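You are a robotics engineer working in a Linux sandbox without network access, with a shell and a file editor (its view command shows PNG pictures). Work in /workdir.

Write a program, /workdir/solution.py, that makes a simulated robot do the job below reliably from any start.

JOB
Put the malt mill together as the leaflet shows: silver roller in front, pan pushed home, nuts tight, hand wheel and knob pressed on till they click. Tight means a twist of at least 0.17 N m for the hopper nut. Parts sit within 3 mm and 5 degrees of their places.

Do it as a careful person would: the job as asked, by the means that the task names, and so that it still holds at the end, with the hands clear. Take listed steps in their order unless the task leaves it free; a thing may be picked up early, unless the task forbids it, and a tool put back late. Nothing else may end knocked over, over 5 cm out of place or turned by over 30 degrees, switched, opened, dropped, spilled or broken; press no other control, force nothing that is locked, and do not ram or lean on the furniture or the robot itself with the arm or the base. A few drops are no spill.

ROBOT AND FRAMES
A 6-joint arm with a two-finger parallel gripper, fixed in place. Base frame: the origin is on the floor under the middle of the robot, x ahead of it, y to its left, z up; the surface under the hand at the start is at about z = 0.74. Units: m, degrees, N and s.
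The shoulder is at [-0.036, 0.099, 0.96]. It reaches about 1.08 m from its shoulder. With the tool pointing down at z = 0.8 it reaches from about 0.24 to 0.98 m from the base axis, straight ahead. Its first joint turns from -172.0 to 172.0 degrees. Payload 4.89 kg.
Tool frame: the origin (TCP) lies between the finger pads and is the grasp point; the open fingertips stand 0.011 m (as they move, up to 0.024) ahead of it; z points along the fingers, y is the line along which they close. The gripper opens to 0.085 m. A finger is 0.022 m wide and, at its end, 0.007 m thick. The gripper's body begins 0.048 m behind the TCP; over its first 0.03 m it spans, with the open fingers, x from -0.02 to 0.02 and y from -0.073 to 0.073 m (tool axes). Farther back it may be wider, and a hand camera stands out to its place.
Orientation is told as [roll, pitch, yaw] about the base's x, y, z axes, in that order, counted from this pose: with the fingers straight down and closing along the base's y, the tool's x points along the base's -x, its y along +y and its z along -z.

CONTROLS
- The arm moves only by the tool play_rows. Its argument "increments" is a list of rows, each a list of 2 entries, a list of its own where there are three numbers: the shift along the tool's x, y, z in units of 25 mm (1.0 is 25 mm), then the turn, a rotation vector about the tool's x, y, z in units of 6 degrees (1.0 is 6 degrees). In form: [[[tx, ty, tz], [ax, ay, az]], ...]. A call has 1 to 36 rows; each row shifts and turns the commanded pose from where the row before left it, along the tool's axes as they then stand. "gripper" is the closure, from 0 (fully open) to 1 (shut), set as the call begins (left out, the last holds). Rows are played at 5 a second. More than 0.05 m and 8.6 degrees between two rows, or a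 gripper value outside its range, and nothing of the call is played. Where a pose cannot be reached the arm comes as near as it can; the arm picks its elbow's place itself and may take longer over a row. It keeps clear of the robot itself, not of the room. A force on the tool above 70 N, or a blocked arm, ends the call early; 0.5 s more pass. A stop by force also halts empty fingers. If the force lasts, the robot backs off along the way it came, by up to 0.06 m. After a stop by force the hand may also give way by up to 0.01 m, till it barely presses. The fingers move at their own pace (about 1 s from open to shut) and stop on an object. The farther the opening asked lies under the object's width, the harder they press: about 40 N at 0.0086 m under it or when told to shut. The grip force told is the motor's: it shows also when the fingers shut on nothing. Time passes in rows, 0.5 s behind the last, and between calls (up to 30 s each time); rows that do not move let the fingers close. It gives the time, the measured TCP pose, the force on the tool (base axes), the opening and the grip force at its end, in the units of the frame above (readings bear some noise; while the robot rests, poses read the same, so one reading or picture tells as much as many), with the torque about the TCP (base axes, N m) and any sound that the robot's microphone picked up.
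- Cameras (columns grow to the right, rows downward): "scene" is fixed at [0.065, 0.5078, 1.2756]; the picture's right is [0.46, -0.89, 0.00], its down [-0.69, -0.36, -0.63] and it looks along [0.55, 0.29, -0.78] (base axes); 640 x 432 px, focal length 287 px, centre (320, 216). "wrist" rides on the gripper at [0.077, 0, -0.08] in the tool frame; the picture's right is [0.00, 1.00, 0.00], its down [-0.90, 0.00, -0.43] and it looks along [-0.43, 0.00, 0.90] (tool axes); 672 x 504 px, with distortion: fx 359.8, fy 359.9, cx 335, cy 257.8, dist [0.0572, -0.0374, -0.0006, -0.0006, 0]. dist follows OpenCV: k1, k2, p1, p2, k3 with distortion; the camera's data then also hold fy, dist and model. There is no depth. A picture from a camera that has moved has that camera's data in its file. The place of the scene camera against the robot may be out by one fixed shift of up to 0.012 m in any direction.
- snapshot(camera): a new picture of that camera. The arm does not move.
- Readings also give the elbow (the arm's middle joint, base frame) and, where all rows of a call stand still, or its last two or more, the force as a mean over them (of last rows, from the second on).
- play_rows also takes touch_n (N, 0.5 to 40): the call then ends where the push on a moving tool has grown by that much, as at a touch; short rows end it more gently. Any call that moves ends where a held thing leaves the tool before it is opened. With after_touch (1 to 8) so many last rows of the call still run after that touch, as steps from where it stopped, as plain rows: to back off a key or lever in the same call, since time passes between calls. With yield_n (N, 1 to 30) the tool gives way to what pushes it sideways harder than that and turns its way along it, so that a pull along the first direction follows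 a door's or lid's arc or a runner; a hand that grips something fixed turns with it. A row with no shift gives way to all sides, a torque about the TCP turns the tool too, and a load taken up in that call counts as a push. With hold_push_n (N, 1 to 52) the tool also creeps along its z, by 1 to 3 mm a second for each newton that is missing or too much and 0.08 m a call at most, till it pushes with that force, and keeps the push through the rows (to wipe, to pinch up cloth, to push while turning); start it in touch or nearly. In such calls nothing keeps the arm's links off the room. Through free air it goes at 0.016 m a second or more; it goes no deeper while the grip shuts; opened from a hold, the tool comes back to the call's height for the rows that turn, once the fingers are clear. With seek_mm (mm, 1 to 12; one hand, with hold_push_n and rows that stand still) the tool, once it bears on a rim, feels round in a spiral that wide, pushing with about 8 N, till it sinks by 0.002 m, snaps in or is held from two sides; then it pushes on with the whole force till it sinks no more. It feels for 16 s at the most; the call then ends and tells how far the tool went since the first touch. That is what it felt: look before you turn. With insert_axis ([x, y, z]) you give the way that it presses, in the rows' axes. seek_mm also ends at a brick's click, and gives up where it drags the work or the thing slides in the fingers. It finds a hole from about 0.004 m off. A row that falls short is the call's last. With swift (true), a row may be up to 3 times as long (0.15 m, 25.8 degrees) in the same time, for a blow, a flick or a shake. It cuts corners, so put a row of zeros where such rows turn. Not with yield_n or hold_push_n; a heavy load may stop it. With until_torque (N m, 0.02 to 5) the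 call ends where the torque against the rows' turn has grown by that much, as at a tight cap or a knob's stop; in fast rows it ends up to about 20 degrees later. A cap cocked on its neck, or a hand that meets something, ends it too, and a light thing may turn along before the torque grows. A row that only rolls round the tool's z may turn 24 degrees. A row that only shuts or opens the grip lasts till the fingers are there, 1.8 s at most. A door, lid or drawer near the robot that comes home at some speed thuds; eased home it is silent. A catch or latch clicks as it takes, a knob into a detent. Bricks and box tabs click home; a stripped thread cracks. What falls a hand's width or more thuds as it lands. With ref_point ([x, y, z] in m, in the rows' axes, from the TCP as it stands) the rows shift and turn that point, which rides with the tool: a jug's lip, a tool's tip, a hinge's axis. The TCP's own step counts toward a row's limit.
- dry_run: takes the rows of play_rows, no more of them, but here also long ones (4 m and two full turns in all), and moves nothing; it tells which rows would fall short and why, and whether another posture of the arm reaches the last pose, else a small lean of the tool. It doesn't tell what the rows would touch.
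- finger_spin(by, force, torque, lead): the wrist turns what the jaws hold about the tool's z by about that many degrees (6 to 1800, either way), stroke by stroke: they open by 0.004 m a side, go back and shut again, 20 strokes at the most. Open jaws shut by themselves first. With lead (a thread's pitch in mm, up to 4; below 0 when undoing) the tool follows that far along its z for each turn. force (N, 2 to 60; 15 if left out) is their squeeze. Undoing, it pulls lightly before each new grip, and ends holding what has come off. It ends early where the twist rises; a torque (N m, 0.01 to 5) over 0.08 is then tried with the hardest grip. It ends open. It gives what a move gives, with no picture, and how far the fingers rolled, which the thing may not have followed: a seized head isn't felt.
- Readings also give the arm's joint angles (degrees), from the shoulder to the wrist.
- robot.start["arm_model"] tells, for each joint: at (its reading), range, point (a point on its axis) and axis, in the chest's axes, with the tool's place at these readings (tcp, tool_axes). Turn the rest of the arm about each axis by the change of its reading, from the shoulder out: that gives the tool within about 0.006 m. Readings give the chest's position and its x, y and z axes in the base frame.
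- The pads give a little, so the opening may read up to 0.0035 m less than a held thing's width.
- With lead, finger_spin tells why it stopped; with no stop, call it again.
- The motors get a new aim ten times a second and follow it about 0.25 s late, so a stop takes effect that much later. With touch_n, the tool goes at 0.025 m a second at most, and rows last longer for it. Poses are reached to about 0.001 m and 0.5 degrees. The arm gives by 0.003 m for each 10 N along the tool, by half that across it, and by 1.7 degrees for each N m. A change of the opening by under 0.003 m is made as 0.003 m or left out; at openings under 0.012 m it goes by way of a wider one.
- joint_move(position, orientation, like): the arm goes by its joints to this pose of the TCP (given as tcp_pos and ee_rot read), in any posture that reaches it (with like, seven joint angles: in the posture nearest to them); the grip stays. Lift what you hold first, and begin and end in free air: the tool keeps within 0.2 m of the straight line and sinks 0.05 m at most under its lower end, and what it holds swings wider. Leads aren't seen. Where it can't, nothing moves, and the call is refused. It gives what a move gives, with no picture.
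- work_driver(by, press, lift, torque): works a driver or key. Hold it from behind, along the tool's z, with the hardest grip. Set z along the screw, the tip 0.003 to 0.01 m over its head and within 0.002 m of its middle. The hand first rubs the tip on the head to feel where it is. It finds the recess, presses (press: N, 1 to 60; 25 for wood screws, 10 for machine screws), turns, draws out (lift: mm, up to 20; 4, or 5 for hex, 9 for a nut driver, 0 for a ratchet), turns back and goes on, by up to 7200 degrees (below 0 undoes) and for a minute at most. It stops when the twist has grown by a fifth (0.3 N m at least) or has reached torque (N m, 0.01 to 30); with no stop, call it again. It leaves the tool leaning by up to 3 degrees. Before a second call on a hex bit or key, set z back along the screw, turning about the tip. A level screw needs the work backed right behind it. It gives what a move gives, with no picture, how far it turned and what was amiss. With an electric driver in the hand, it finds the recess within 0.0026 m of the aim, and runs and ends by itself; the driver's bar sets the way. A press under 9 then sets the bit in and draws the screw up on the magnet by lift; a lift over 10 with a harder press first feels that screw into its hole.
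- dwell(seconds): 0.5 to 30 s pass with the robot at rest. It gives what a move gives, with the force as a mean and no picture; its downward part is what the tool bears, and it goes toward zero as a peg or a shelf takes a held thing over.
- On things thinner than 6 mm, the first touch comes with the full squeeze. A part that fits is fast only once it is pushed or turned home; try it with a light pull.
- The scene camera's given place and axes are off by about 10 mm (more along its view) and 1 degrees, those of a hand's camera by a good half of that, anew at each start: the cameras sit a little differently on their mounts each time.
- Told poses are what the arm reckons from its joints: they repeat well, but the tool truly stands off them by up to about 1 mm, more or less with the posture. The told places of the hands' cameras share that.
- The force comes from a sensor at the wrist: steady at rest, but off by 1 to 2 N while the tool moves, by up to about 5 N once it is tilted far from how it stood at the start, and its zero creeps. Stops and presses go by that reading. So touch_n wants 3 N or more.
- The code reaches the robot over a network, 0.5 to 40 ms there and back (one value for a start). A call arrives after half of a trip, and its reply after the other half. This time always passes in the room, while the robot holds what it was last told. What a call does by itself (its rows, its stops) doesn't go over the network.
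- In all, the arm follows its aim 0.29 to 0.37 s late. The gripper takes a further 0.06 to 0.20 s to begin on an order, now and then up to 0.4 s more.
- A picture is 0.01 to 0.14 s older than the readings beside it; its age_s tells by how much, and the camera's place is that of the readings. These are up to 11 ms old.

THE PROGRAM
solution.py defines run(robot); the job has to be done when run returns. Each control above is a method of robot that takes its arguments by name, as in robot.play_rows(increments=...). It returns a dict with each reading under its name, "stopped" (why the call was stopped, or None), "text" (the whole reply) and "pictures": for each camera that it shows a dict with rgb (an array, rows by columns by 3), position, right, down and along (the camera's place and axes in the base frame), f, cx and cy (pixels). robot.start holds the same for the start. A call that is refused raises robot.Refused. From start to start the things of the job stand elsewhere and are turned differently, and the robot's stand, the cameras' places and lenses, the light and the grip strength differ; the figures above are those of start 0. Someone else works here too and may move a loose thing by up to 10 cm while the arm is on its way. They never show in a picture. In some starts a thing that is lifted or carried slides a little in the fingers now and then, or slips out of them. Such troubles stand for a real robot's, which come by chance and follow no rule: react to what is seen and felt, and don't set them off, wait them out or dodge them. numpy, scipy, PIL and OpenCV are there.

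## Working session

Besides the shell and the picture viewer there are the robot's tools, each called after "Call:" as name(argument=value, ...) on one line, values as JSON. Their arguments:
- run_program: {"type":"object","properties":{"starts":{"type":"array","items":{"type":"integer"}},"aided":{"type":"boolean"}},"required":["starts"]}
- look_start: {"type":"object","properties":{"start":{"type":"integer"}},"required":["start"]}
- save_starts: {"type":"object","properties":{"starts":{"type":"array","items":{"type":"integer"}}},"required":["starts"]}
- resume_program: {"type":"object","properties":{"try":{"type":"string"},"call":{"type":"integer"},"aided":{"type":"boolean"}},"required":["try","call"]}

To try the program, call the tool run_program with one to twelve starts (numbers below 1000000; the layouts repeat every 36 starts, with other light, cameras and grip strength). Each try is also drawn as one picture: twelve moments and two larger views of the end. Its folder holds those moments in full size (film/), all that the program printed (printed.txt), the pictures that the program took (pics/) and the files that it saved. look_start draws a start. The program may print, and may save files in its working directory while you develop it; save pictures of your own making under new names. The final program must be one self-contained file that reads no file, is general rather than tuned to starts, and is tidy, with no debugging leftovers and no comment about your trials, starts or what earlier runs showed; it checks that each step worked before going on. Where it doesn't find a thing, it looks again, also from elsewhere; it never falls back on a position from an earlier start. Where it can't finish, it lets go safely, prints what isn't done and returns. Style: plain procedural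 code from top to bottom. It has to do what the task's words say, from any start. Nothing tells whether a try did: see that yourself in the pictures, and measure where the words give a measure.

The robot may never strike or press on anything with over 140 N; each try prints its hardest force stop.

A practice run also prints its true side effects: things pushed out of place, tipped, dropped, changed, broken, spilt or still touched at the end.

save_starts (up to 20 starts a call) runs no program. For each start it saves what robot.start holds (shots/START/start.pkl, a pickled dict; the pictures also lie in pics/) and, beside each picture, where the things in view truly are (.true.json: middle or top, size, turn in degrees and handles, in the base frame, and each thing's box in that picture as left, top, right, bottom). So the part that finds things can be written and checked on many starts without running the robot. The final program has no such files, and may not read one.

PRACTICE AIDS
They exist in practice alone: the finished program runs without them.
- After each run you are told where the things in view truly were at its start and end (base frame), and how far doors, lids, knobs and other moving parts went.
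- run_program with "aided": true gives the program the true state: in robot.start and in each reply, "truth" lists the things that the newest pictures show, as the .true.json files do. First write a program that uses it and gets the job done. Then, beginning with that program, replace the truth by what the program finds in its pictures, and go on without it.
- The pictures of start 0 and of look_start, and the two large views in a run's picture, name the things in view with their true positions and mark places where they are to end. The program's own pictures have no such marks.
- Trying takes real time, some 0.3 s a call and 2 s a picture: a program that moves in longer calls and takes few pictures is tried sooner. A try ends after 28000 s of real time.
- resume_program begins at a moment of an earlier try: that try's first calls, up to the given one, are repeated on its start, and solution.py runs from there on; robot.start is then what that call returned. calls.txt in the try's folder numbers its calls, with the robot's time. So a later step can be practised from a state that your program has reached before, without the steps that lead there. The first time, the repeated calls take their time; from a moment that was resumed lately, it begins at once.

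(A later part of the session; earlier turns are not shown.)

```bash
cd /workdir && sed -n 1,12p runs/043_start2016/log.txt | cut -c1-200; sed -n 205,222p runs/043_start2016/log.txt | cut -c1-220; sed -n 366,520p runs/043_start2016/log.txt | cut -c1-200 | grep -v "odd "; ls runs/043_start2016 | head -20
```

```text
   5.5 #3 look
   8.2 #5 look
  10.7 #7 look
  13.9 #9 look
  17.6 #11 look
  20.9 #13 look
  24.0 #15 look
  27.2 #17 look
  30.2 #19 look
  30.2       frame [(0.52, 0.64), (0.49, 0.68), (0.47, 0.67), (0.45, 0.63), (0.37, 0.26), (0.37, 0.3), (0.36, 0.24), (0.36, 0.41)]
  30.2       odd frame [0.76, 0.2]
  30.2        leaflet 0.78 0.86 [714.0, 553.0, 746.0] -40
 245.6 #100 look
 249.1 #102 look
 249.1 examined pan 4 [-0.7, -0.4, 0.6, 0.3, -0.6, 0.2] 0.61 [-0.8, -0.4, 1.0, 0.6, -0.8, 0.2] 0.64
 249.1 > mount_part black roller #102 cpu 60
 249.1 plan black roller 0.28
 249.1 > take #102 cpu 61
 264.5 #105 look
 264.5 TROUBLE black roller [240.0, 21.0, 107.0] the black roller is not where it was
 264.5 > clear_hand #105 cpu 62
 268.9 #106 7 {'touch_n': 12.0} F [-0.9, -0.1, -1.0] w 50.0  
 268.9 > find_mill #106 cpu 62
 276.0 #109 look
 276.0    fit frame [0.1, -0.0, -0.3, -0.0, -0.0, -0.0] 0.84
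 276.0 > search black roller #109 cpu 62
 280.3 #111 look
 283.6 #113 look
 286.9 #115 look
 286.9        black roller 0.58 0.58 [665.0, 455.0, 744.0] 110
 427.7       poses black roller [0.31, 0.31, 0.29, 0.27, 0.26] 0.32 [105.0, -146.0, 74.0] share 0.24 tilt 79
 427.7       poses black roller [0.3, 0.28, 0.27, 0.21, 0.0] 0.32 [116.0, 3.0, 49.0] share 0.26 tilt 145
 427.7 > examine black roller #157 cpu 163
 451.5 #159 look
 454.8 #161 look
 458.3 #163 look
 458.3       poses black roller [0.7, 0.68, 0.63, 0.52, 0.5] 0.73 [199.0, -50.0, 21.0] share 0.55 tilt 76
 458.3    fit black roller [-0.0, -0.3, -0.3, 0.0, 0.0, 0.2] 0.52
 467.3 #165 look
 470.6 #167 look
 473.7 #169 look
 477.5 #171 look
 481.6 #173 look
 485.4 #175 look
 489.1 #177 look
 492.7 #179 look
 496.2 #181 look
 496.2        hand wheel 0.53 0.87 [495.0, 232.0, 739.0] 112
 496.2    fit hand wheel [0.1, 0.1, -0.1, -0.0, 0.0, 0.1] 0.88
 496.2        guard 0.52 0.90 [85.0, 679.0, 739.0] 65
 496.2    fit guard [-0.0, -0.0, -0.1, -0.0, -0.0, -0.0] 0.85
 496.2        lid 0.75 0.68 [31.0, 947.0, 738.0] 15
 496.2    fit lid [-0.4, -1.5, -0.2, 0.0, 0.0, -0.0] 0.60
 496.2        rest 0.71 0.71 [625.0, 442.0, 738.0] 109
 496.2    fit rest [-0.1, 0.1, -0.5, -0.0, -0.0, -0.1] 0.67
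 496.2        hopper 0.35 0.70 [313.0, 883.0, 738.0] 73
 496.2    fit hopper [-0.2, 0.1, -0.1, 0.0, 0.0, 0.1] 0.73
 496.2        silver roller 0.62 0.49 [587.0, 429.0, 744.0] -71
 496.2        silver roller 0.60 0.28 [624.0, 443.0, 735.0] 74
 496.2        silver roller 0.59 0.55 [665.0, 455.0, 744.0] 110
 496.2        silver roller 0.59 0.28 [603.0, 428.0, 738.0] -16
 496.2        silver roller 0.57 0.28 [600.0, 437.0, 737.0] 57
 496.2    fit silver roller [-0.1, 0.2, -0.1, -0.0, 0.0, 0.1] 0.57
 496.2        keeper 0.50 0.79 [450.0, 371.0, 740.0] 142
 496.2    fit keeper [-0.0, 0.0, -0.0, 0.0, 0.0, -0.0] 0.81
 496.2        keeper 0.48 0.82 [408.0, 417.0, 740.0] 145
 496.2    fit keeper [-0.0, -0.0, 0.1, 0.0, -0.0, 0.0] 0.81
 496.2        knob 0.75 0.84 [167.0, 801.0, 740.0] 5
 496.2    fit knob [0.0, 0.0, 0.0, 0.0, -0.0, 0.0] 0.85
 496.2        nut 0.61 0.82 [323.0, 603.0, 740.0] 0
 496.2    fit nut [0.0, 0.0, 0.0, 0.0, -0.0, -0.0] 0.82
 496.2        nut 0.59 0.84 [244.0, 493.0, 740.0] -2
 496.2    fit nut [0.1, 0.1, 0.1, 0.0, -0.0, -0.0] 0.80
 496.2        black roller 0.44 0.53 [587.0, 429.0, 745.0] -71
 496.2        black roller 0.42 0.38 [599.0, 375.0, 745.0] 105
 496.2        black roller 0.41 0.36 [607.0, 379.0, 739.0] 111
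 496.2        black roller 0.40 0.38 [594.0, 410.0, 739.0] 109
 496.2        black roller 0.40 0.35 [579.0, 484.0, 734.0] -79
 496.2    fit black roller [-0.0, 0.0, 0.0, 0.0, -0.0, 0.1] 0.56
 496.2       stray black roller [630.0, 664.0, 749.0] 0.29
 496.2       stray black roller [346.0, 856.0, 749.0] 0.26
 496.2       stray black roller [422.0, 404.0, 749.0] 0.16
 496.2       stray black roller [978.0, 524.0, 749.0] 0.16
 496.2       stray black roller [458.0, 580.0, 905.0] 0.12
 496.2       stray black roller [742.0, 772.0, 749.0] 0.09
 496.2       poses black roller [0.71, 0.69, 0.61, 0.59, 0.56] 0.72 [199.0, -50.0, 22.0] share 0.55 tilt 136
 496.2       poses black roller [0.26, 0.25, 0.24, 0.23, 0.2] 0.42 [6.0, 12.0, 89.0] share 0.40 tilt 55
 496.2       poses black roller [0.23, 0.0, 0.0, 0.0, 0.0] 0.22 [81.0, 120.0, 87.0] share 0.21 tilt 106
 496.2       poses black roller [0.44, 0.39, 0.32, 0.3, 0.29] 0.44 [-245.0, 169.0, 102.0] share 0.42 tilt 85
 496.2       poses black roller [0.29, 0.28, 0.27, 0.27, 0.25] 0.35 [72.0, -149.0, 16.0] share 0.28 tilt 165
 496.2       poses black roller [0.87, 0.0] 1.00 [465.0, 251.0, 16.0] share 1.00 tilt 83
 496.2       poses black roller [0.26, 0.0, 0.0, 0.0, 0.0] 0.00 [-15.0, -8.0, 106.0] share 0.23 tilt 112
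 496.2       poses black roller [0.0, 0.0, 0.0, 0.0, 0.0] 0.00 [87.0, 264.0, 16.0] share 0.00 tilt 39
 496.2 > examine black roller #181 cpu 217
 533.1 #183 look
 536.4 #185 look
 539.1 #187 look
 539.1       poses black roller [0.03, 0.0, 0.0, 0.0, 0.0] 0.86 [466.0, 249.0, 16.0] share 0.82 tilt 7
 539.1 > examine black roller #187 cpu 220
 544.7 #189 look
 548.0 #191 look
 551.5 #193 look
 551.5       poses black roller [0.68, 0.63, 0.63, 0.55, 0.42] 0.70 [199.0, -50.0, 22.0] share 0.52 tilt 34
 551.5    fit black roller [0.0, -0.2, -0.2, 0.0, 0.0, 0.2] 0.51
 551.5 FOUND black roller [469.0, 251.0, 16.0] tilt 0
 551.5 > mount_part black roller #193 cpu 226
 551.5 plan black roller None
 551.5 > plan_shift black roller #193 cpu 226
 551.5 TROUBLE black roller [237.0, -110.0, 182.0] the hand cannot get at the black roller
 551.5 > clear_hand #193 cpu 226
 561.5 #194 7 {'touch_n': 12.0} F [-0.8, 0.3, -0.7] w 84.7  
 561.5 > find_mill #194 cpu 226
 564.7 #196 look
 564.7    fit frame [-0.1, -0.0, -0.1, -0.0, -0.0, -0.0] 0.82
 564.7 > search black roller #196 cpu 226
 569.0 #198 look
 571.7 #200 look
 571.7        black roller 0.16 0.20 [1006.0, 492.0, 740.0] -161
 571.7        black roller 0.15 0.08 [888.0, 421.0, 746.0] 44
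 571.7        black roller 0.15 0.37 [1032.0, 514.0, 745.0] 133
 571.7        black roller 0.15 0.22 [980.0, 481.0, 746.0] -4
 571.7        black roller 0.14 0.41 [956.0, 475.0, 742.0] -148
 571.7        black roller 0.14 0.33 [1020.0, 497.0, 745.0] 131
 571.7        black roller 0.14 0.16 [914.0, 440.0, 741.0] 39
 571.7        black roller 0.14 0.16 [1061.0, 485.0, 745.0] 175
 571.7        black roller 0.14 0.40 [947.0, 470.0, 743.0] 33
 571.7        black roller 0.13 0.23 [1047.0, 490.0, 739.0] 151
 571.7        black roller 0.12 0.43 [1007.0, 536.0, 745.0] -44
 571.7        black roller 0.12 0.15 [1039.0, 407.0, 738.0] 58
 571.7        black roller 0.12 0.16 [1065.0, 470.0, 746.0] 162
 571.7        black roller 0.11 0.06 [924.0, 445.0, 740.0] 76
 571.7    fit black roller [0.1, 0.4, 0.0, 0.0, 0.0, -0.2] 0.56
 571.7       stray black roller [846.0, 472.0, 773.0] 0.60
 571.7       poses black roller [0.0, 0.0, 0.0, 0.0, 0.0] 0.00 [467.0, 283.0, 22.0] share 0.56 tilt 2
 571.7    fit black roller [0.5, -0.3, 0.0, -0.0, 0.0, 2.4] 0.56
 571.7       poses black roller [0.0] 0.00 [-11.0, 16.0, 85.0] share 0.00 tilt 0
 571.7       poses black roller [0.33, 0.31, 0.3, 0.29, 0.0] 0.35 [344.0, 139.0, 68.0] share 0.26 tilt 43
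 583.6 #202 look
 587.0 #204 look
 590.1 #206 look
 593.9 #208 look
calls.txt
film
film.png
log.txt
pics
printed.txt
solution.py
state_102.pkl
state_145.pkl
state_193.pkl
state_224.pkl
state_245.pkl
state_299.pkl
state_31.pkl
state_369.pkl
state_390.pkl
state_418.pkl
state_437.pkl
state_47.pkl
state_490.pkl
```

```bash
cd /workdir && cat dev/show.py dev/load.py dev/src/30_fit.py
```

```text
# usage: show.py run call1 call2 ... [-n names] : draws believed models over views
exec(open('/workdir/dev/load.py').read())
import argparse
ap=argparse.ArgumentParser();ap.add_argument('run');ap.add_argument('k',nargs='+',type=int);ap.add_argument('-n',default='');ap.add_argument('-s',type=float,default=1);ap.add_argument('-c',type=int,default=2);ap.add_argument('--crop',default='');ap.add_argument('--raw',action='store_true');ap.add_argument('-g',type=float,default=1.2)
a=ap.parse_args()
V=runviews(a.run);ims=[]
for k in a.k:
    v=getview(V,k)
    items=[(t.model,t.pose) for t in now.things if t.pose is not None and (not a.n or t.name in a.n.split(',')) and t is not now.held]
    if now.held: items.append((now.held.model,now.tool@now.in_hand))
    im=draw(v,[] if a.raw else items,s=a.s,full=True,others=in_the_way(),gain=a.g)
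    if a.crop:
        x0,y0,x1,y1=[int(int(x)*a.s) for x in a.crop.split(',')];im=im[y0:y1,x0:x1].copy()
    cv2.putText(im,str(v.d['calls']),(5,20),0,.7,(0,255,255),2);ims.append(im)
cv2.imwrite('/workdir/dev/v.png',mont(ims,min(a.c,len(ims))))
import glob,pickle,time,sys
sys.path.insert(0,'/workdir/dev')
for f in sorted(glob.glob('/workdir/dev/src/*.py')): exec(compile(open(f).read(),f,'exec'))
from mont import mont
def L(p): return pickle.load(open(p,'rb'))
def loadview(p,own=False):
    d=L(p);v=make_view(d['pic']);v.rgb=d['pic']['rgb'];v.tool=d['tool'];v.hand=[(hand_model(round(d['opening'])),d['tool'])];v.truth=d.get('truth');v.d=d
    if own: now.mount,now.zoom=d['mount'],d['zoom']
    mount(v);return v
def draw(view,items,s=1,pad=15,gain=1.3,size=None,full=False,others=()):
    px=np.vstack([project(view,apply(p,visible_edges(view,m,p,others)[0])) for m,p in items]+[np.zeros((0,2))])
    if full or not len(px): x0,y0,x1,y1=0,0,672,504
    else: x0,y0=np.maximum(px.min(0)-pad,0).astype(int);x1,y1=(px.max(0)+pad).astype(int)
    im=view.rgb[y0:y1,x0:x1,::-1]
    if size: s=size/max(im.shape[:2])
    im=cv2.resize(np.clip(im*gain,0,255).astype(np.uint8),None,fx=s,fy=s,interpolation=cv2.INTER_CUBIC if s>1 else cv2.INTER_AREA)
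    for u,v in (px-[x0,y0]+0.5)*s-0.5: cv2.circle(im,(int(u*16),int(v*16)),12 if s>1.5 else 6,(255,0,255),-1,cv2.LINE_AA,4)
    return im
now.things,now.held,now.room,now.table,now.mount,now.zoom=[],None,None,0.74,np.eye(4),1.0
def state(path):
    now.frame,now.parts=mill_frame(),mill_parts()
    now.things=[now.frame]+now.parts+[new_thing('rest',rest_model()),new_thing('leaflet',leaflet_model())]
    d=L(glob.glob('/workdir/runs/'+path)[0]); now.aim,now.mount,now.zoom,now.table,now.room=[d[k] for k in('aim','mount','zoom','table','room')]; now.tool=now.aim; now.opening=85
    for t,(p,o) in zip(now.things,d['things']): t.pose,t.on_mill=p,o
np.set_printoptions(precision=3,suppress=True,linewidth=160)
VERB=False;now.mishaps=[];now.chance=np.random.default_rng(0)
def LOG(*a):
    if VERB: print(*a)
def _r(x,n=1): return np.round(np.asarray(x,float),n).tolist()
_NAMES={'mill frame':'frame','grist pan':'pan','drive roller':'silver roller','idle roller':'black roller','bearing keeper':'keeper','malt hopper':'hopper','finger guard':'guard','hopper lid':'lid','hopper nut':'nut','hand wheel':'hand wheel','roller knob':'knob','roller rest':'rest'}
def _truth_pose(t):
    n=_NAMES[t['name']];p=shift(t['centre'][0],t['centre'][1],0.74)@turn(EZ,t['yaw'])
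    if n=='pan': p=p@at(0,12.75)
    if 'roller' in n: p=p@turn(EZ,90 if 'silver' in n else -90)@at(-10.7,0,6)
    return n,p
def fresh():
    now.frame,now.parts=mill_frame(),mill_parts()
    now.things=[now.frame]+now.parts+[new_thing('rest',rest_model(),HALF_TURNS),new_thing('leaflet',leaflet_model())]
    now.held,now.room,now.table,now.mount,now.zoom=None,None,0.74,np.eye(4),1.0
    now.rest=now.things[-2]; now.heard=''; now.outline=None
def _d(a,b):
    d=inverse(a)@b; return _r(np.r_[d[:3,3]/MM,rotation_vector(d)])
def _m(a,b,t):
    m=shift(*t.model.middle); return _d(a@m,b@m)
def runviews(run):
    folder=sorted(glob.glob('/workdir/runs/%s'%(run[:-1] if run.endswith('/') else run+'*')))[0];V={}
    with open(folder+'/views.pkl','rb') as f:
        while True:
            try: d=pickle.load(f)
            except Exception: break
            d['folder']=folder;V[d['calls']]=d
    pics=sorted(glob.glob(folder+'/pics/*_wrist.png'),key=lambda p:int(p.split('/')[-1].split('_')[0]))[1:]
    for d,p in zip(list(V.values())[::-1],pics[::-1]): d['png']=p
    fresh();return V
def setstate(d):
    for k in 'aim tool opening mount zoom table room outline tint'.split(): setattr(now,k,d[k])
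    for t,(p,o) in zip(now.things,d['things']): t.pose,t.on_mill=p,o
    now.held=None
    if d['held']:
        now.held,now.in_hand=now.things[d['held'][0]],d['held'][1];now.grasp=SimpleNamespace(pose=d['held'][2],width=d['held'][3])
def getview(V,k,state=True):
    k=min(c for c in V if c>=k);d=V[k]
    if state: setstate(d)
    rgb=cv2.imread(d['png'])[:,:,::-1].copy();v=make_view(dict(d['pic'],rgb=rgb));v.rgb=rgb;v.d=d
    v.hand=[(hand_model(round(d['opening'])),d['tool'])]
    if d['held']: v.hand.append((now.things[d['held'][0]].model,d['tool']@d['held'][1]))
    mount(v);return v

# ---------------------------------------------------------------- pictures and edge fitting

# How far a thing may be from where it is believed: shifts along and turns about x, y and z.
UNCALIBRATED = 0.01, 0.01, 0.01, 0.5, 0.5, 8.0
ROUGHLY = 0.008, 0.008, 0.002, 0.1, 0.1, 8.0
ANYHOW = 0.004, 0.004, 0.004, 6.0, 6.0, 6.0
ON_TABLE = 0.01, 0.01, 0.0002, 0.05, 0.05, 5.0
ON_SEAT = 0.001, 0.001, 0.001, 0.5, 0.5, 0.5
SLIDING = 0.004, 0.001, 0.004, 0.05, 0.05, 0.05
TILTING = 0.004, 0.001, 0.004, 1.0, 4.0, 1.0
# How many pixels the rounds of a fit search for each edge.
NEARBY, FAR_AND_WIDE = (12, 8, 6, 4, 3, 2), (32, 22, 15, 10, 7, 5, 3, 2)


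def project(view, points):
    """Pixels of base-frame points."""
    local = apply(inverse(view.pose), points)
    depth = np.maximum(local[:, 2], 1e-4)
    x, y = local[:, 0] / depth, local[:, 1] / depth
    k1, k2, p1, p2, k3 = view.dist
    r2 = np.minimum(x * x + y * y, 2.0)
    scale = 1 + r2 * (k1 + r2 * (k2 + r2 * k3))
    u = x * scale + 2 * p1 * x * y + p2 * (r2 + 2 * x * x)
    v = y * scale + p1 * (r2 + 2 * y * y) + 2 * p2 * x * y
    pixels = np.c_[u, v] * view.focal + view.centre
    pixels[(local[:, 2] < 0.01) | (r2 >= 2.0)] = -1000
    return pixels


def in_picture(view, pixels, border=4):
    rows, columns = view.free.shape
    u, v = np.round(pixels).astype(int).T
    inside = (u >= border) & (u < columns - border) & (v >= border) & (v < rows - border)
    inside[inside] = view.free[v[inside], u[inside]]
    return inside


def sample(image, pixels):
    pixels = pixels.astype(np.float32)
    return cv2.remap(image, pixels[..., 0], pixels[..., 1], cv2.INTER_LINEAR,
                     borderMode=cv2.BORDER_REPLICATE)


def seen(view, part, pose, points, others=()):
    """Which of a part's points show in the picture; others lists (model, pose) in the way."""
    placed = apply(pose, points)
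    shown = in_picture(view, project(view, placed))
    eye = view.pose[:3, 3]
    shown[shown] = ~hidden(part.solids, points[shown], apply(inverse(pose), eye))
    for other, other_pose in view.hand + list(others):
        if other is not part:
            back = inverse(other_pose)
            local, local_eye = apply(back, placed), apply(back, eye)
            near = shown & hidden([other.bound], local, local_eye, MM)
            if near.any():
                shown[near] = ~hidden(other.solids, local[near], local_eye, 0.7 * MM)
    return shown


def visible_edges(view, part, pose, others=()):
    grazing = outline_of_round_solids(part, apply(inverse(pose), view.pose[:3, 3]))
    points = np.vstack([part.edge, grazing[:, :3]])
    tangents = np.vstack([part.tangent, grazing[:, 3:]])
    shown = seen(view, part, pose, points, others)
    return points[shown], tangents[shown]


def measure_edges(view, pose, points, tangents, reach):
    """Search across each edge point for the picture's edge: pixels, normals, offsets, strength."""
    pixels = project(view, apply(pose, points))
    along = unit(project(view, apply(pose, points + 0.5 * MM * tangents)) - pixels)
    normals = np.c_[-along[:, 1], along[:, 0]]
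    steps = np.arange(-np.ceil(reach) - 1.5, np.ceil(reach) + 1.51, 0.5)
    across = pixels[:, None] + steps[None, :, None] * normals[:, None]
    profile = sum(sample(view.smooth, across + k * along[:, None]) for k in (-1.5, 0, 1.5)) / 3
    slope = np.linalg.norm(profile[:, 2:] - profile[:, :-2], axis=2)
    left, centre, right = slope[:, :-2], slope[:, 1:-1], slope[:, 2:]
    peak = (centre >= left) & (centre > right)
    nearness = np.exp(-0.5 * (steps[2:-2] / (0.6 * reach)) ** 2)
    best = np.argmax(peak * np.sqrt(centre) * nearness, axis=1)
    index = np.arange(len(best)), best
    a, b, c = left[index], centre[index], right[index]
    offsets = steps[2:-2][best] + 0.25 * np.clip((a - c) / (a - 2 * b + c - 1e-6), -1, 1)
    return pixels, normals, offsets, b * peak[index]


def on_edge(view, offsets, strength):
    return (np.abs(offsets) < 1.0) & (strength > 3.0 * view.noise)


def edge_weights(view, offsets, strength, reach):
    clear = np.clip((strength - 2.0 * view.noise) / (4.0 * view.noise + 6.0), 0, 1)
    return clear / (1 + (offsets / (0.25 * reach)) ** 2)


def edge_jacobian(view, placed, normals, pivot):
    """How far edge points move along their normals per shift and turn about a pivot pose."""
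    pixels = project(view, placed)
    by_shift = np.stack([((project(view, placed + 1e-5 * axis) - pixels) * normals).sum(1) / 1e-5
                         for axis in pivot[:3, :3].T], axis=1)
    return np.c_[by_shift, np.cross(apply(inverse(pivot), placed), by_shift)]


def fit(views, part, pose, spread, reaches=(8, 6, 4, 3, 2, 2), others=(), axes=None):
    """Refine a part's pose on the edges in the pictures.

    spread holds how far the part may be from the given pose: three shifts in metres and three
    turns in degrees, along the axes of the pose `axes` (the base's if left out).
    Returns the pose and the share of its visible edges that lie on edges of the pictures.
    """
    spread = np.r_[spread[:3], np.radians(spread[3:])] + 1e-9
    pivot = np.eye(4) if axes is None else axes.copy()
    total, share = np.zeros(6), 0.0
    for reach in reaches:
        edges = [visible_edges(view, part, pose, others) for view in views]
        if sum(len(points) for points, _ in edges) < 15:
            return pose, 0.0
        for _ in range(2):
            pivot[:3, 3] = apply(pose, part.middle)
            matrix, vector, matched = np.eye(6), -total / spread, []
            for view, (points, tangents) in zip(views, edges):
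                if not len(points):
                    continue
                _, normals, offsets, strength = measure_edges(view, pose, points, tangents, reach)
                weights = edge_weights(view, offsets, strength, reach)
                jacobian = edge_jacobian(view, apply(pose, points), normals, pivot) * spread
                matrix += jacobian.T @ (jacobian * weights[:, None])
                vector += jacobian.T @ (weights * offsets)
                matched.append(on_edge(view, offsets, strength))
            step = np.linalg.solve(matrix, vector) * spread
            total += step
            pose = pivot @ twist(step) @ inverse(pivot) @ pose
            share = np.concatenate(matched).mean()
    return pose, share
```

```bash
cd /workdir && python3 dev/show.py 043_start2016/ 105 111 115 148 -n "black roller,silver roller" -c 2 -s 1.3
```

```text
(no output)
```

View /workdir/dev/v.png

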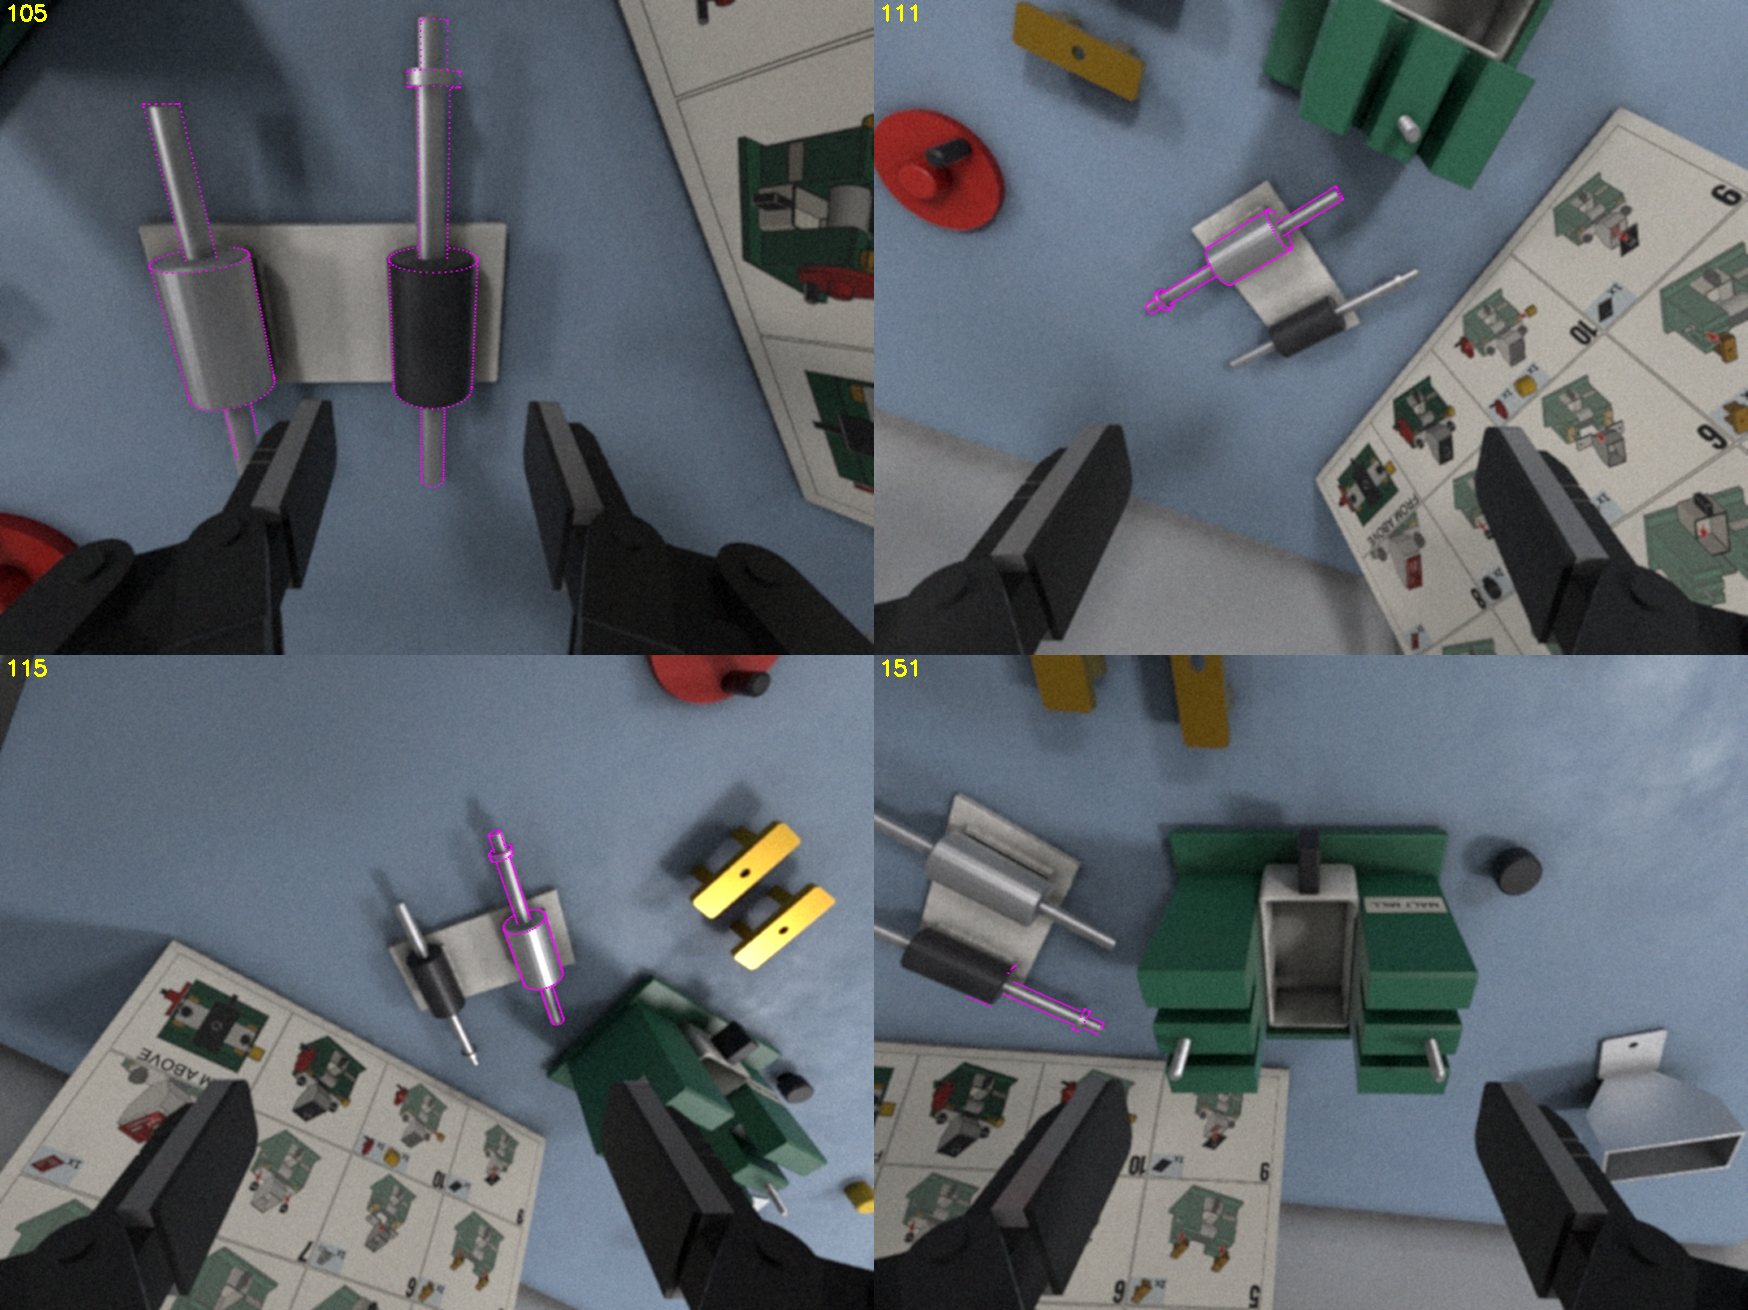

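```bash
cd /workdir && cat dev/shares.py; cat dev/src/20_parts.py | sed -n 1,123p; cat dev/src/40_things.py
```

```text
import glob,re,collections,numpy as np,sys
H=collections.defaultdict(list);T=collections.defaultdict(list)
for f in sorted(sum((glob.glob('/workdir/runs/%s_*/log.txt'%r) for r in sys.argv[1:]),[])):
    part=None;last=None
    for l in open(f):
        m=re.search(r'> (mount_part|face_frame) ([a-z ]+) #',l)
        if m: part=m.group(2)
        m=re.search(r'in hand \[.*\] ([\d.]+)',l)
        if m: H[part].append((float(m.group(1)),f.split('/')[-2][:16],l[:7].strip()))
for k,v in H.items():
    v.sort();a=np.array([x[0] for x in v]);print(k,len(a),np.percentile(a,[2,5,10,50]).round(2),' '.join('%.2f:%s@%s'%(s,r.replace('start',''),t) for s,r,t in v[:5]))

# ---------------------------------------------------------------- the parts
# Each stands on z = 0. The frame's open front faces -y, and its shafts run along x.

SIDES = (-1, 1)
STUD_X, SLOT_Y, SHAFT_Z, CHEEK_TOP = 64.0, 16.5, 85.0, 113.0


def frame_model():
    solids = [box((-83, 83), (-70, 70), (3, 11), 'green'), box((-29, 29), (48, 54), (11, 59.7), 'green')]
    for side in SIDES:
        xs = side * 29, side * 79
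        solids.append(box(xs, (-45, 45), (11, 80), 'green'))
        for a, b in (-45, -22), (-11, 11), (22, 45):
            section = (a, 80), (b, 80), (a, 111), (b, 111), (a + 2, CHEEK_TOP), (b - 2, CHEEK_TOP)
            solids.append(solid([(x, y, z) for x in xs for y, z in section], 'green'))
        solids.append(lathe([(3, CHEEK_TOP), (3, 136)], 'pale', shift(side * STUD_X * MM)))
    return model(solids)


def pan_model():
    solids = [slab(27.3, 50, (0, 2.5), 1.2, 'pale'), box((-5.4, 5.4), (-75.5, -50), (12, 39.5), 'black')]
    for side in SIDES:
        solids.append(box((side * 24.9, side * 27.3), (-48.8, 48.8), (0, 41.7), 'pale'))
        solids.append(box((-26.1, 26.1), (side * 47.6, side * 50), (0, 41.7), 'pale'))
    return model(solids)


def roller_model(colour):
    """Its axis is x, with the collar at +x."""
    axis = shift(z=16 * MM) @ turn(EY, 90)
    return model([lathe([(16, -27), (16, 27)], colour, axis), lathe([(5, -76.3), (5, 81)], 'pale', axis),
                  lathe([(8, 81), (8, 85)], 'pale', axis), lathe([(4, 85), (4, 97.7)], 'pale', axis)])


def keeper_model():
    legs = [box((-11, 11), (side * 11.8, side * 21.2), (0.5, 21.5), 'yellow') for side in SIDES]
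    return model([slab(11, 34, (21.5, 29.5), 2, 'yellow')] + legs, [((0, 0, 29.5), 3.6)])


def hopper_model():
    solids = []
    for side in SIDES:
        wall = (50, 74), (50, 46.5), (13, 0)
        slope = (50, 46.5), (47.2, 47.5), (13, 0), (10.2, 1)
        solids += [
            box((side * 27, side * 76), (-24, 24), (0, 4), 'pale'),
            solid([(side * x, k * y, z) for x in (24.2, 27) for k in SIDES for y, z in wall], 'pale'),
            box((-27, 27), (side * 47.2, side * 50), (46.5, 74), 'pale'),
            solid([(k * 27, side * y, z) for k in SIDES for y, z in slope], 'pale')]
    return model(solids, [((side * STUD_X, 0, 4), 3.6) for side in SIDES])


def guard_model():
    solids = [box((-7.2, 7.2), (-5.6, 5.6), (3.5, 22.7), 'red')]
    solids += [box((-22.5, 22.5), (side * 38, side * 46), (0, 3.5), 'red') for side in SIDES]
    solids += [box((x - 1.8, x + 1.8), (-38, 38), (0, 3.5), 'red') for x in np.linspace(-20.7, 20.7, 5)]
    return model(solids)


def lid_model():
    return model([box((-28, 28), (-51, 51), (6, 9), 'black'), box((-23, 23), (-46, 46), (0, 6), 'black'),
                  lathe([(9, 9), (9, 25), (7, 27)], 'black')])


def nut_model():
    return model([lathe([(8.5, 0), (8.5, 8)], 'black'),
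                  lathe([(12.5, 8), (12.5, 22.7), (11.2, 24)], 'black')])


def knob_model():
    return model([lathe([(14, 0), (14, 24.7), (12.7, 26)], 'yellow')], [((0, 0, 0), 4.6)])


def wheel_model():
    """Its handle is at +x."""
    return model([lathe([(40, 0), (40, 9)], 'red'), lathe([(11, 9), (11, 26.8), (9.8, 28)], 'red'),
                  lathe([(6, 9), (6, 38.5), (4.5, 40)], 'black', shift(32 * MM))])


def rest_model():
    return model([box((-35, 35), (-70, 70), (0, 7), 'pale')])


def leaflet_model():
    """A card on a wedge that leans back from its lower edge."""
    return model([solid([(x, y, z) for x in (-210, 210) for y, z in ((0, 0), (150, 259), (150, 0))], 'mixed')])


def hand_solids(opening):
    """Fingers, linkage and body of the gripper in the tool frame, at an opening in mm."""
    inner, tip = opening / 2, fingertip(opening)
    solids = [box((-20, 20), (-38, 38), (-78, -62), 'black'), lathe([(40, -145), (40, -78)], 'black')]
    pad = (inner, tip), (inner + 7, tip), (inner + 13, tip - 28), (inner, tip - 38), (inner + 13, tip - 38)
    joint = (inner + 2, tip - 38), (inner + 13, tip - 30), (inner + 31, tip - 48), (inner + 2, tip - 51), \
        (inner + 31, tip - 57)
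    inner_link = (inner + 1, tip - 41), (inner + 14, tip - 41), (7, -78), (20, -78)
    outer_link = (inner + 31, tip - 50), (inner + 19, tip - 50), (70, -70), (68, -92), (30, -92)
    for side in SIDES:
        for section, half in (pad, 11), (joint, 13.5), (inner_link, 19.5), (outer_link, 12):
            solids.append(solid([(k * half, side * y, z) for k in SIDES for y, z in section], 'black'))
    return solids


def fingertip(opening):
    """How far the fingertips stand ahead of the TCP, in mm, at an opening in mm."""
    return np.sqrt(57.5 ** 2 - (opening / 2 - 5.7) ** 2) - 33.2


@lru_cache(maxsize=None)
def hand_model(opening):
    """The gripper's solids, and spheres (x, y, z, radius) round it, its camera and the wrist."""
    solids = hand_solids(opening)
    skin = [body.corners for body in solids[2:]]
    skin += [along_line(a, b, 6 * MM)[0] for body in solids[2:] for a, b in body.edges]
    skin += [along_line(a, b, 6 * MM)[0] * (1 / 3, 1, 1) for pad in solids[2::4] for a, b in pad.edges]
    skin = np.vstack(skin + [solids[0].corners, ring(0.058, shift(z=-0.082))[0]])
    skin = skin[np.unique((skin / (3 * MM)).round(), axis=0, return_index=True)[1]]
    spheres = [(0, 0, z, 56) for z in (-120, -150, -180)] + [(0, 0, -215, 58), (0, 0, -250, 62)]
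    spheres += [(82, y, -91, 34) for y in (-8, 8)] + [(50, 0, -115, 22)]
    return SimpleNamespace(solids=solids, bound=bounding_box(solids),
                           spheres=np.vstack([np.c_[skin, np.zeros(len(skin))], np.array(spheres) * MM]))



# ---------------------------------------------------------------- the things and their grasps

ALL_LEANS = range(-180, 180, 15)
ALONG_X, ALONG_Y, ALONG_Z = turn(EZ, 90), np.eye(4), turn(EX, 90)
HALF_TURNS = [np.eye(4), turn(EZ, 180)]
ANY_TURN = [turn(EZ, angle) for angle in range(0, 360, 15)]
ANY_ROLL = [shift(z=16 * MM) @ turn(EX, angle) @ shift(z=-16 * MM) for angle in range(0, 360, 5)]


def at(x=0.0, y=0.0, z=0.0):
    """A shift in millimetres."""
    return shift(x * MM, y * MM, z * MM)


def pinches(points, across, width, depths, leans=ALL_LEANS, cost=0.0):
    """Grasps at points of a part that close along the y axis of the turn `across`.

    The fingers lean about the closing axis, and their tips pass the point by one of the depths.
    """
    poses = [(rank, at(*point) @ across @ turn(EY, lean) @ FINGERS_DOWN @ flip @ at(z=depth - fingertip(width)))
             for point in np.atleast_2d(points) for lean in leans for flip in HALF_TURNS
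             for rank, depth in enumerate(depths)]
    return [SimpleNamespace(pose=pose, square=pose, width=width, cost=cost + 0.3 * rank) for rank, pose in poses]


def all_round(point, width, depths, leans=ALL_LEANS, cost=0.0):
    """Grasps from any side across an upright cylinder."""
    return [grasp for angle in range(0, 180, 30)
            for grasp in pinches(point, turn(EZ, angle), width, depths, leans, cost)]


def upright(poses):
    return [pose for pose in poses if pose[2, 2] > 0.999]


def new_thing(name, part, alike=(np.eye(4),), seat=None, fitting=(), shifting=()):
    """alike: turns that leave it the same; fitting and shifting: grasps to mount and to move it."""
    seats = [] if seat is None else [seat @ same for same in alike]
    for grasps, spare in (fitting, 18), (shifting, 8):
        for grasp in grasps:
            grasp.opening = min(grasp.width + spare, FULL_OPENING)
    return SimpleNamespace(name=name, model=part, alike=np.array(alike), seats=seats, rests=[np.eye(4)],
                           fitting=list(fitting), shifting=list(shifting), pose=None, on_mill=None)


def new_pan():
    shifting = (pinches((0, -65, 28), ALONG_X, 10.8, (10,)) + pinches((0, 0, 26), ALONG_X, 54.6, (12, 4))
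                + pinches([(0, -30, 21), (0, 30, 21)], ALONG_X, 54.6, (6,), cost=0.5)
                + pinches((0, 48.8, 33), ALONG_Y, 2.4, (6,), cost=1.0)
                + pinches([(x, y, 20.8) for x in (-20, 20) for y in (-25, 0, 25)], ALONG_Z, 41.7, (6,), cost=1.0))
    return new_thing('pan', pan_model(), seat=at(0, -2, 12), shifting=shifting,
                     fitting=pinches((0, -65, 28), ALONG_X, 10.8, (12,), (-15, -32)))


def new_roller(name, colour, seat):
    leans = range(-45, 46, 15)
    shifting = (pinches((0, 0, 16), ALONG_Y, 32, (7, 3), leans)
                + pinches([(-18, 0, 16), (18, 0, 16)], ALONG_Y, 32, (7, 2), leans, 0.6))
    roller = new_thing(name, roller_model(colour), ANY_ROLL, seat,
                       pinches((0, 0, 16), ALONG_Y, 32, (8,), (-15, 0, 15)), shifting)
    roller.rests = [at(), at(z=6)]
    return roller


def new_keeper(side):
    shifting = (pinches((0, 0, 25), ALONG_X, 22, (9, 3)) + pinches((0, 0, 25.5), ALONG_Y, 68, (7, 3), cost=0.5)
                + pinches([(0, 24, 25.5), (0, 16.5, 8)], ALONG_X, 22, (4,), cost=0.7)
                + pinches((0, 0, 8), ALONG_Y, 42.4, (5,), cost=0.7)
                + pinches((0, 17, 15), ALONG_Z, 29, (5,), cost=1.0)
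                + pinches((0, 31, 25.5), ALONG_Z, 8, (5,), cost=1.0))
    return new_thing('keeper', keeper_model(), HALF_TURNS, at(side * STUD_X, 0, CHEEK_TOP - 21.5),
                     pinches((0, 0, 26), ALONG_X, 22, (3,), (0,)), shifting)


def new_hopper():
    shifting = (pinches((0, 0, 60), ALONG_X, 54, (12, 4)) + pinches((0, 25, 60), ALONG_X, 54, (10,), cost=0.2)
                + pinches((0, 48.6, 64), ALONG_Y, 2.8, (5,), cost=0.5)
                + pinches((60, 0, 2), ALONG_Y, 48, (6,), cost=1.0))
    return new_thing('hopper', hopper_model(), HALF_TURNS, at(z=CHEEK_TOP + 8),
                     pinches((0, 0, 62), ALONG_X, 54, (14,), (0,)), shifting)


def new_nut(side):
    shifting = pinches((0, 0, 16), ALONG_Y, 25, (7, 3)) + pinches((0, 0, 12), ALONG_Z, 24, (6, 2), (0,), 1.0)
    nut = new_thing('nut', nut_model(), ANY_TURN, None, pinches((0, 0, 16), ALONG_Y, 25, (7,), (0,))[:1], shifting)
    nut.seats = [at(side * STUD_X, 0, CHEEK_TOP + 12) @ turn(EZ, 90 + 90 * side)]
    return nut


def new_guard():
    shifting = (pinches((0, 0, 17), ALONG_Y, 11.2, (8, 3)) + pinches((0, 0, 17), ALONG_X, 14.4, (8, 3))
                + pinches([(0, 36, 2), (0, 10, 2)], ALONG_X, 45, (5,), cost=1.0)
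                + pinches([(0, 42, 1.7), (16, 36, 1.7), (-16, 36, 1.7)], ALONG_Z, 3.5, (5,), cost=1.0))
    return new_thing('guard', guard_model(), HALF_TURNS, at(z=163.3),
                     pinches((0, 0, 15), ALONG_Y, 11.2, (8,), (0,)), shifting)


def new_lid():
    rim = [(0, 41, 4.5)] + [(x, y, 4.5) for x in (-18, 18) for y in (0, 38)]
    shifting = (all_round((0, 0, 22), 18, (7, 3)) + pinches([(0, 36, 7.5), (0, 0, 7.5)], ALONG_X, 56, (5,), cost=1.0)
                + pinches(rim, ALONG_Z, 9, (5,), cost=1.0))
    return new_thing('lid', lid_model(), HALF_TURNS, at(z=189), all_round((0, 0, 19), 18, (7,), (0,)), shifting)


def new_knob():
    shifting = pinches((0, 0, 15), ALONG_Y, 28, (8, 3)) + pinches((0, 0, 13), ALONG_Z, 26, (7, 2), (0,), 1.0)
    return new_thing('knob', knob_model(), ANY_TURN, at(-85, SLOT_Y, SHAFT_Z) @ turn(EY, -90),
                     pinches((0, 0, 18), ALONG_Y, 28, (8,), (45,)), shifting)


def new_wheel():
    rim = [apply(turn(EZ, angle), (31, 0, 4.5)) for angle in range(45, 316, 45)]
    shifting = (all_round((0, 0, 23), 22, (10, 5)) + pinches(rim, ALONG_Z, 9, (5,), cost=1.0)
                + all_round((0, 0, 4.5), 80, (5,), cost=1.5))
    return new_thing('hand wheel', wheel_model(), seat=at(85, -SLOT_Y, SHAFT_Z) @ turn(EY, 90), shifting=shifting,
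                     fitting=pinches((0, 0, 24), ALONG_Y, 22, (7,), (-45,)))


def mill_parts():
    """The parts in the leaflet's order, each with its seat in the frame."""
    return [new_pan(), new_roller('black roller', 'black', at(0, SLOT_Y, SHAFT_Z - 16) @ turn(EZ, 180)),
            new_roller('silver roller', 'pale', at(0, -SLOT_Y, SHAFT_Z - 16)), new_keeper(-1), new_keeper(1),
            new_hopper(), new_nut(-1), new_nut(1), new_guard(), new_lid(), new_knob(), new_wheel()]


def mill_frame():
    cheeks = pinches([(-54, 0, 100), (54, 0, 100)], ALONG_X, 50, (18,), (0,))
    frame = new_thing('frame', frame_model(), fitting=cheeks)
    frame.on_mill = np.eye(4)
    return frame


def place_frame(pose):
    """Note where the frame is, with all that is mounted on it."""
    for thing in now.things:
        if thing.on_mill is not None:
            thing.pose = pose @ thing.on_mill
```

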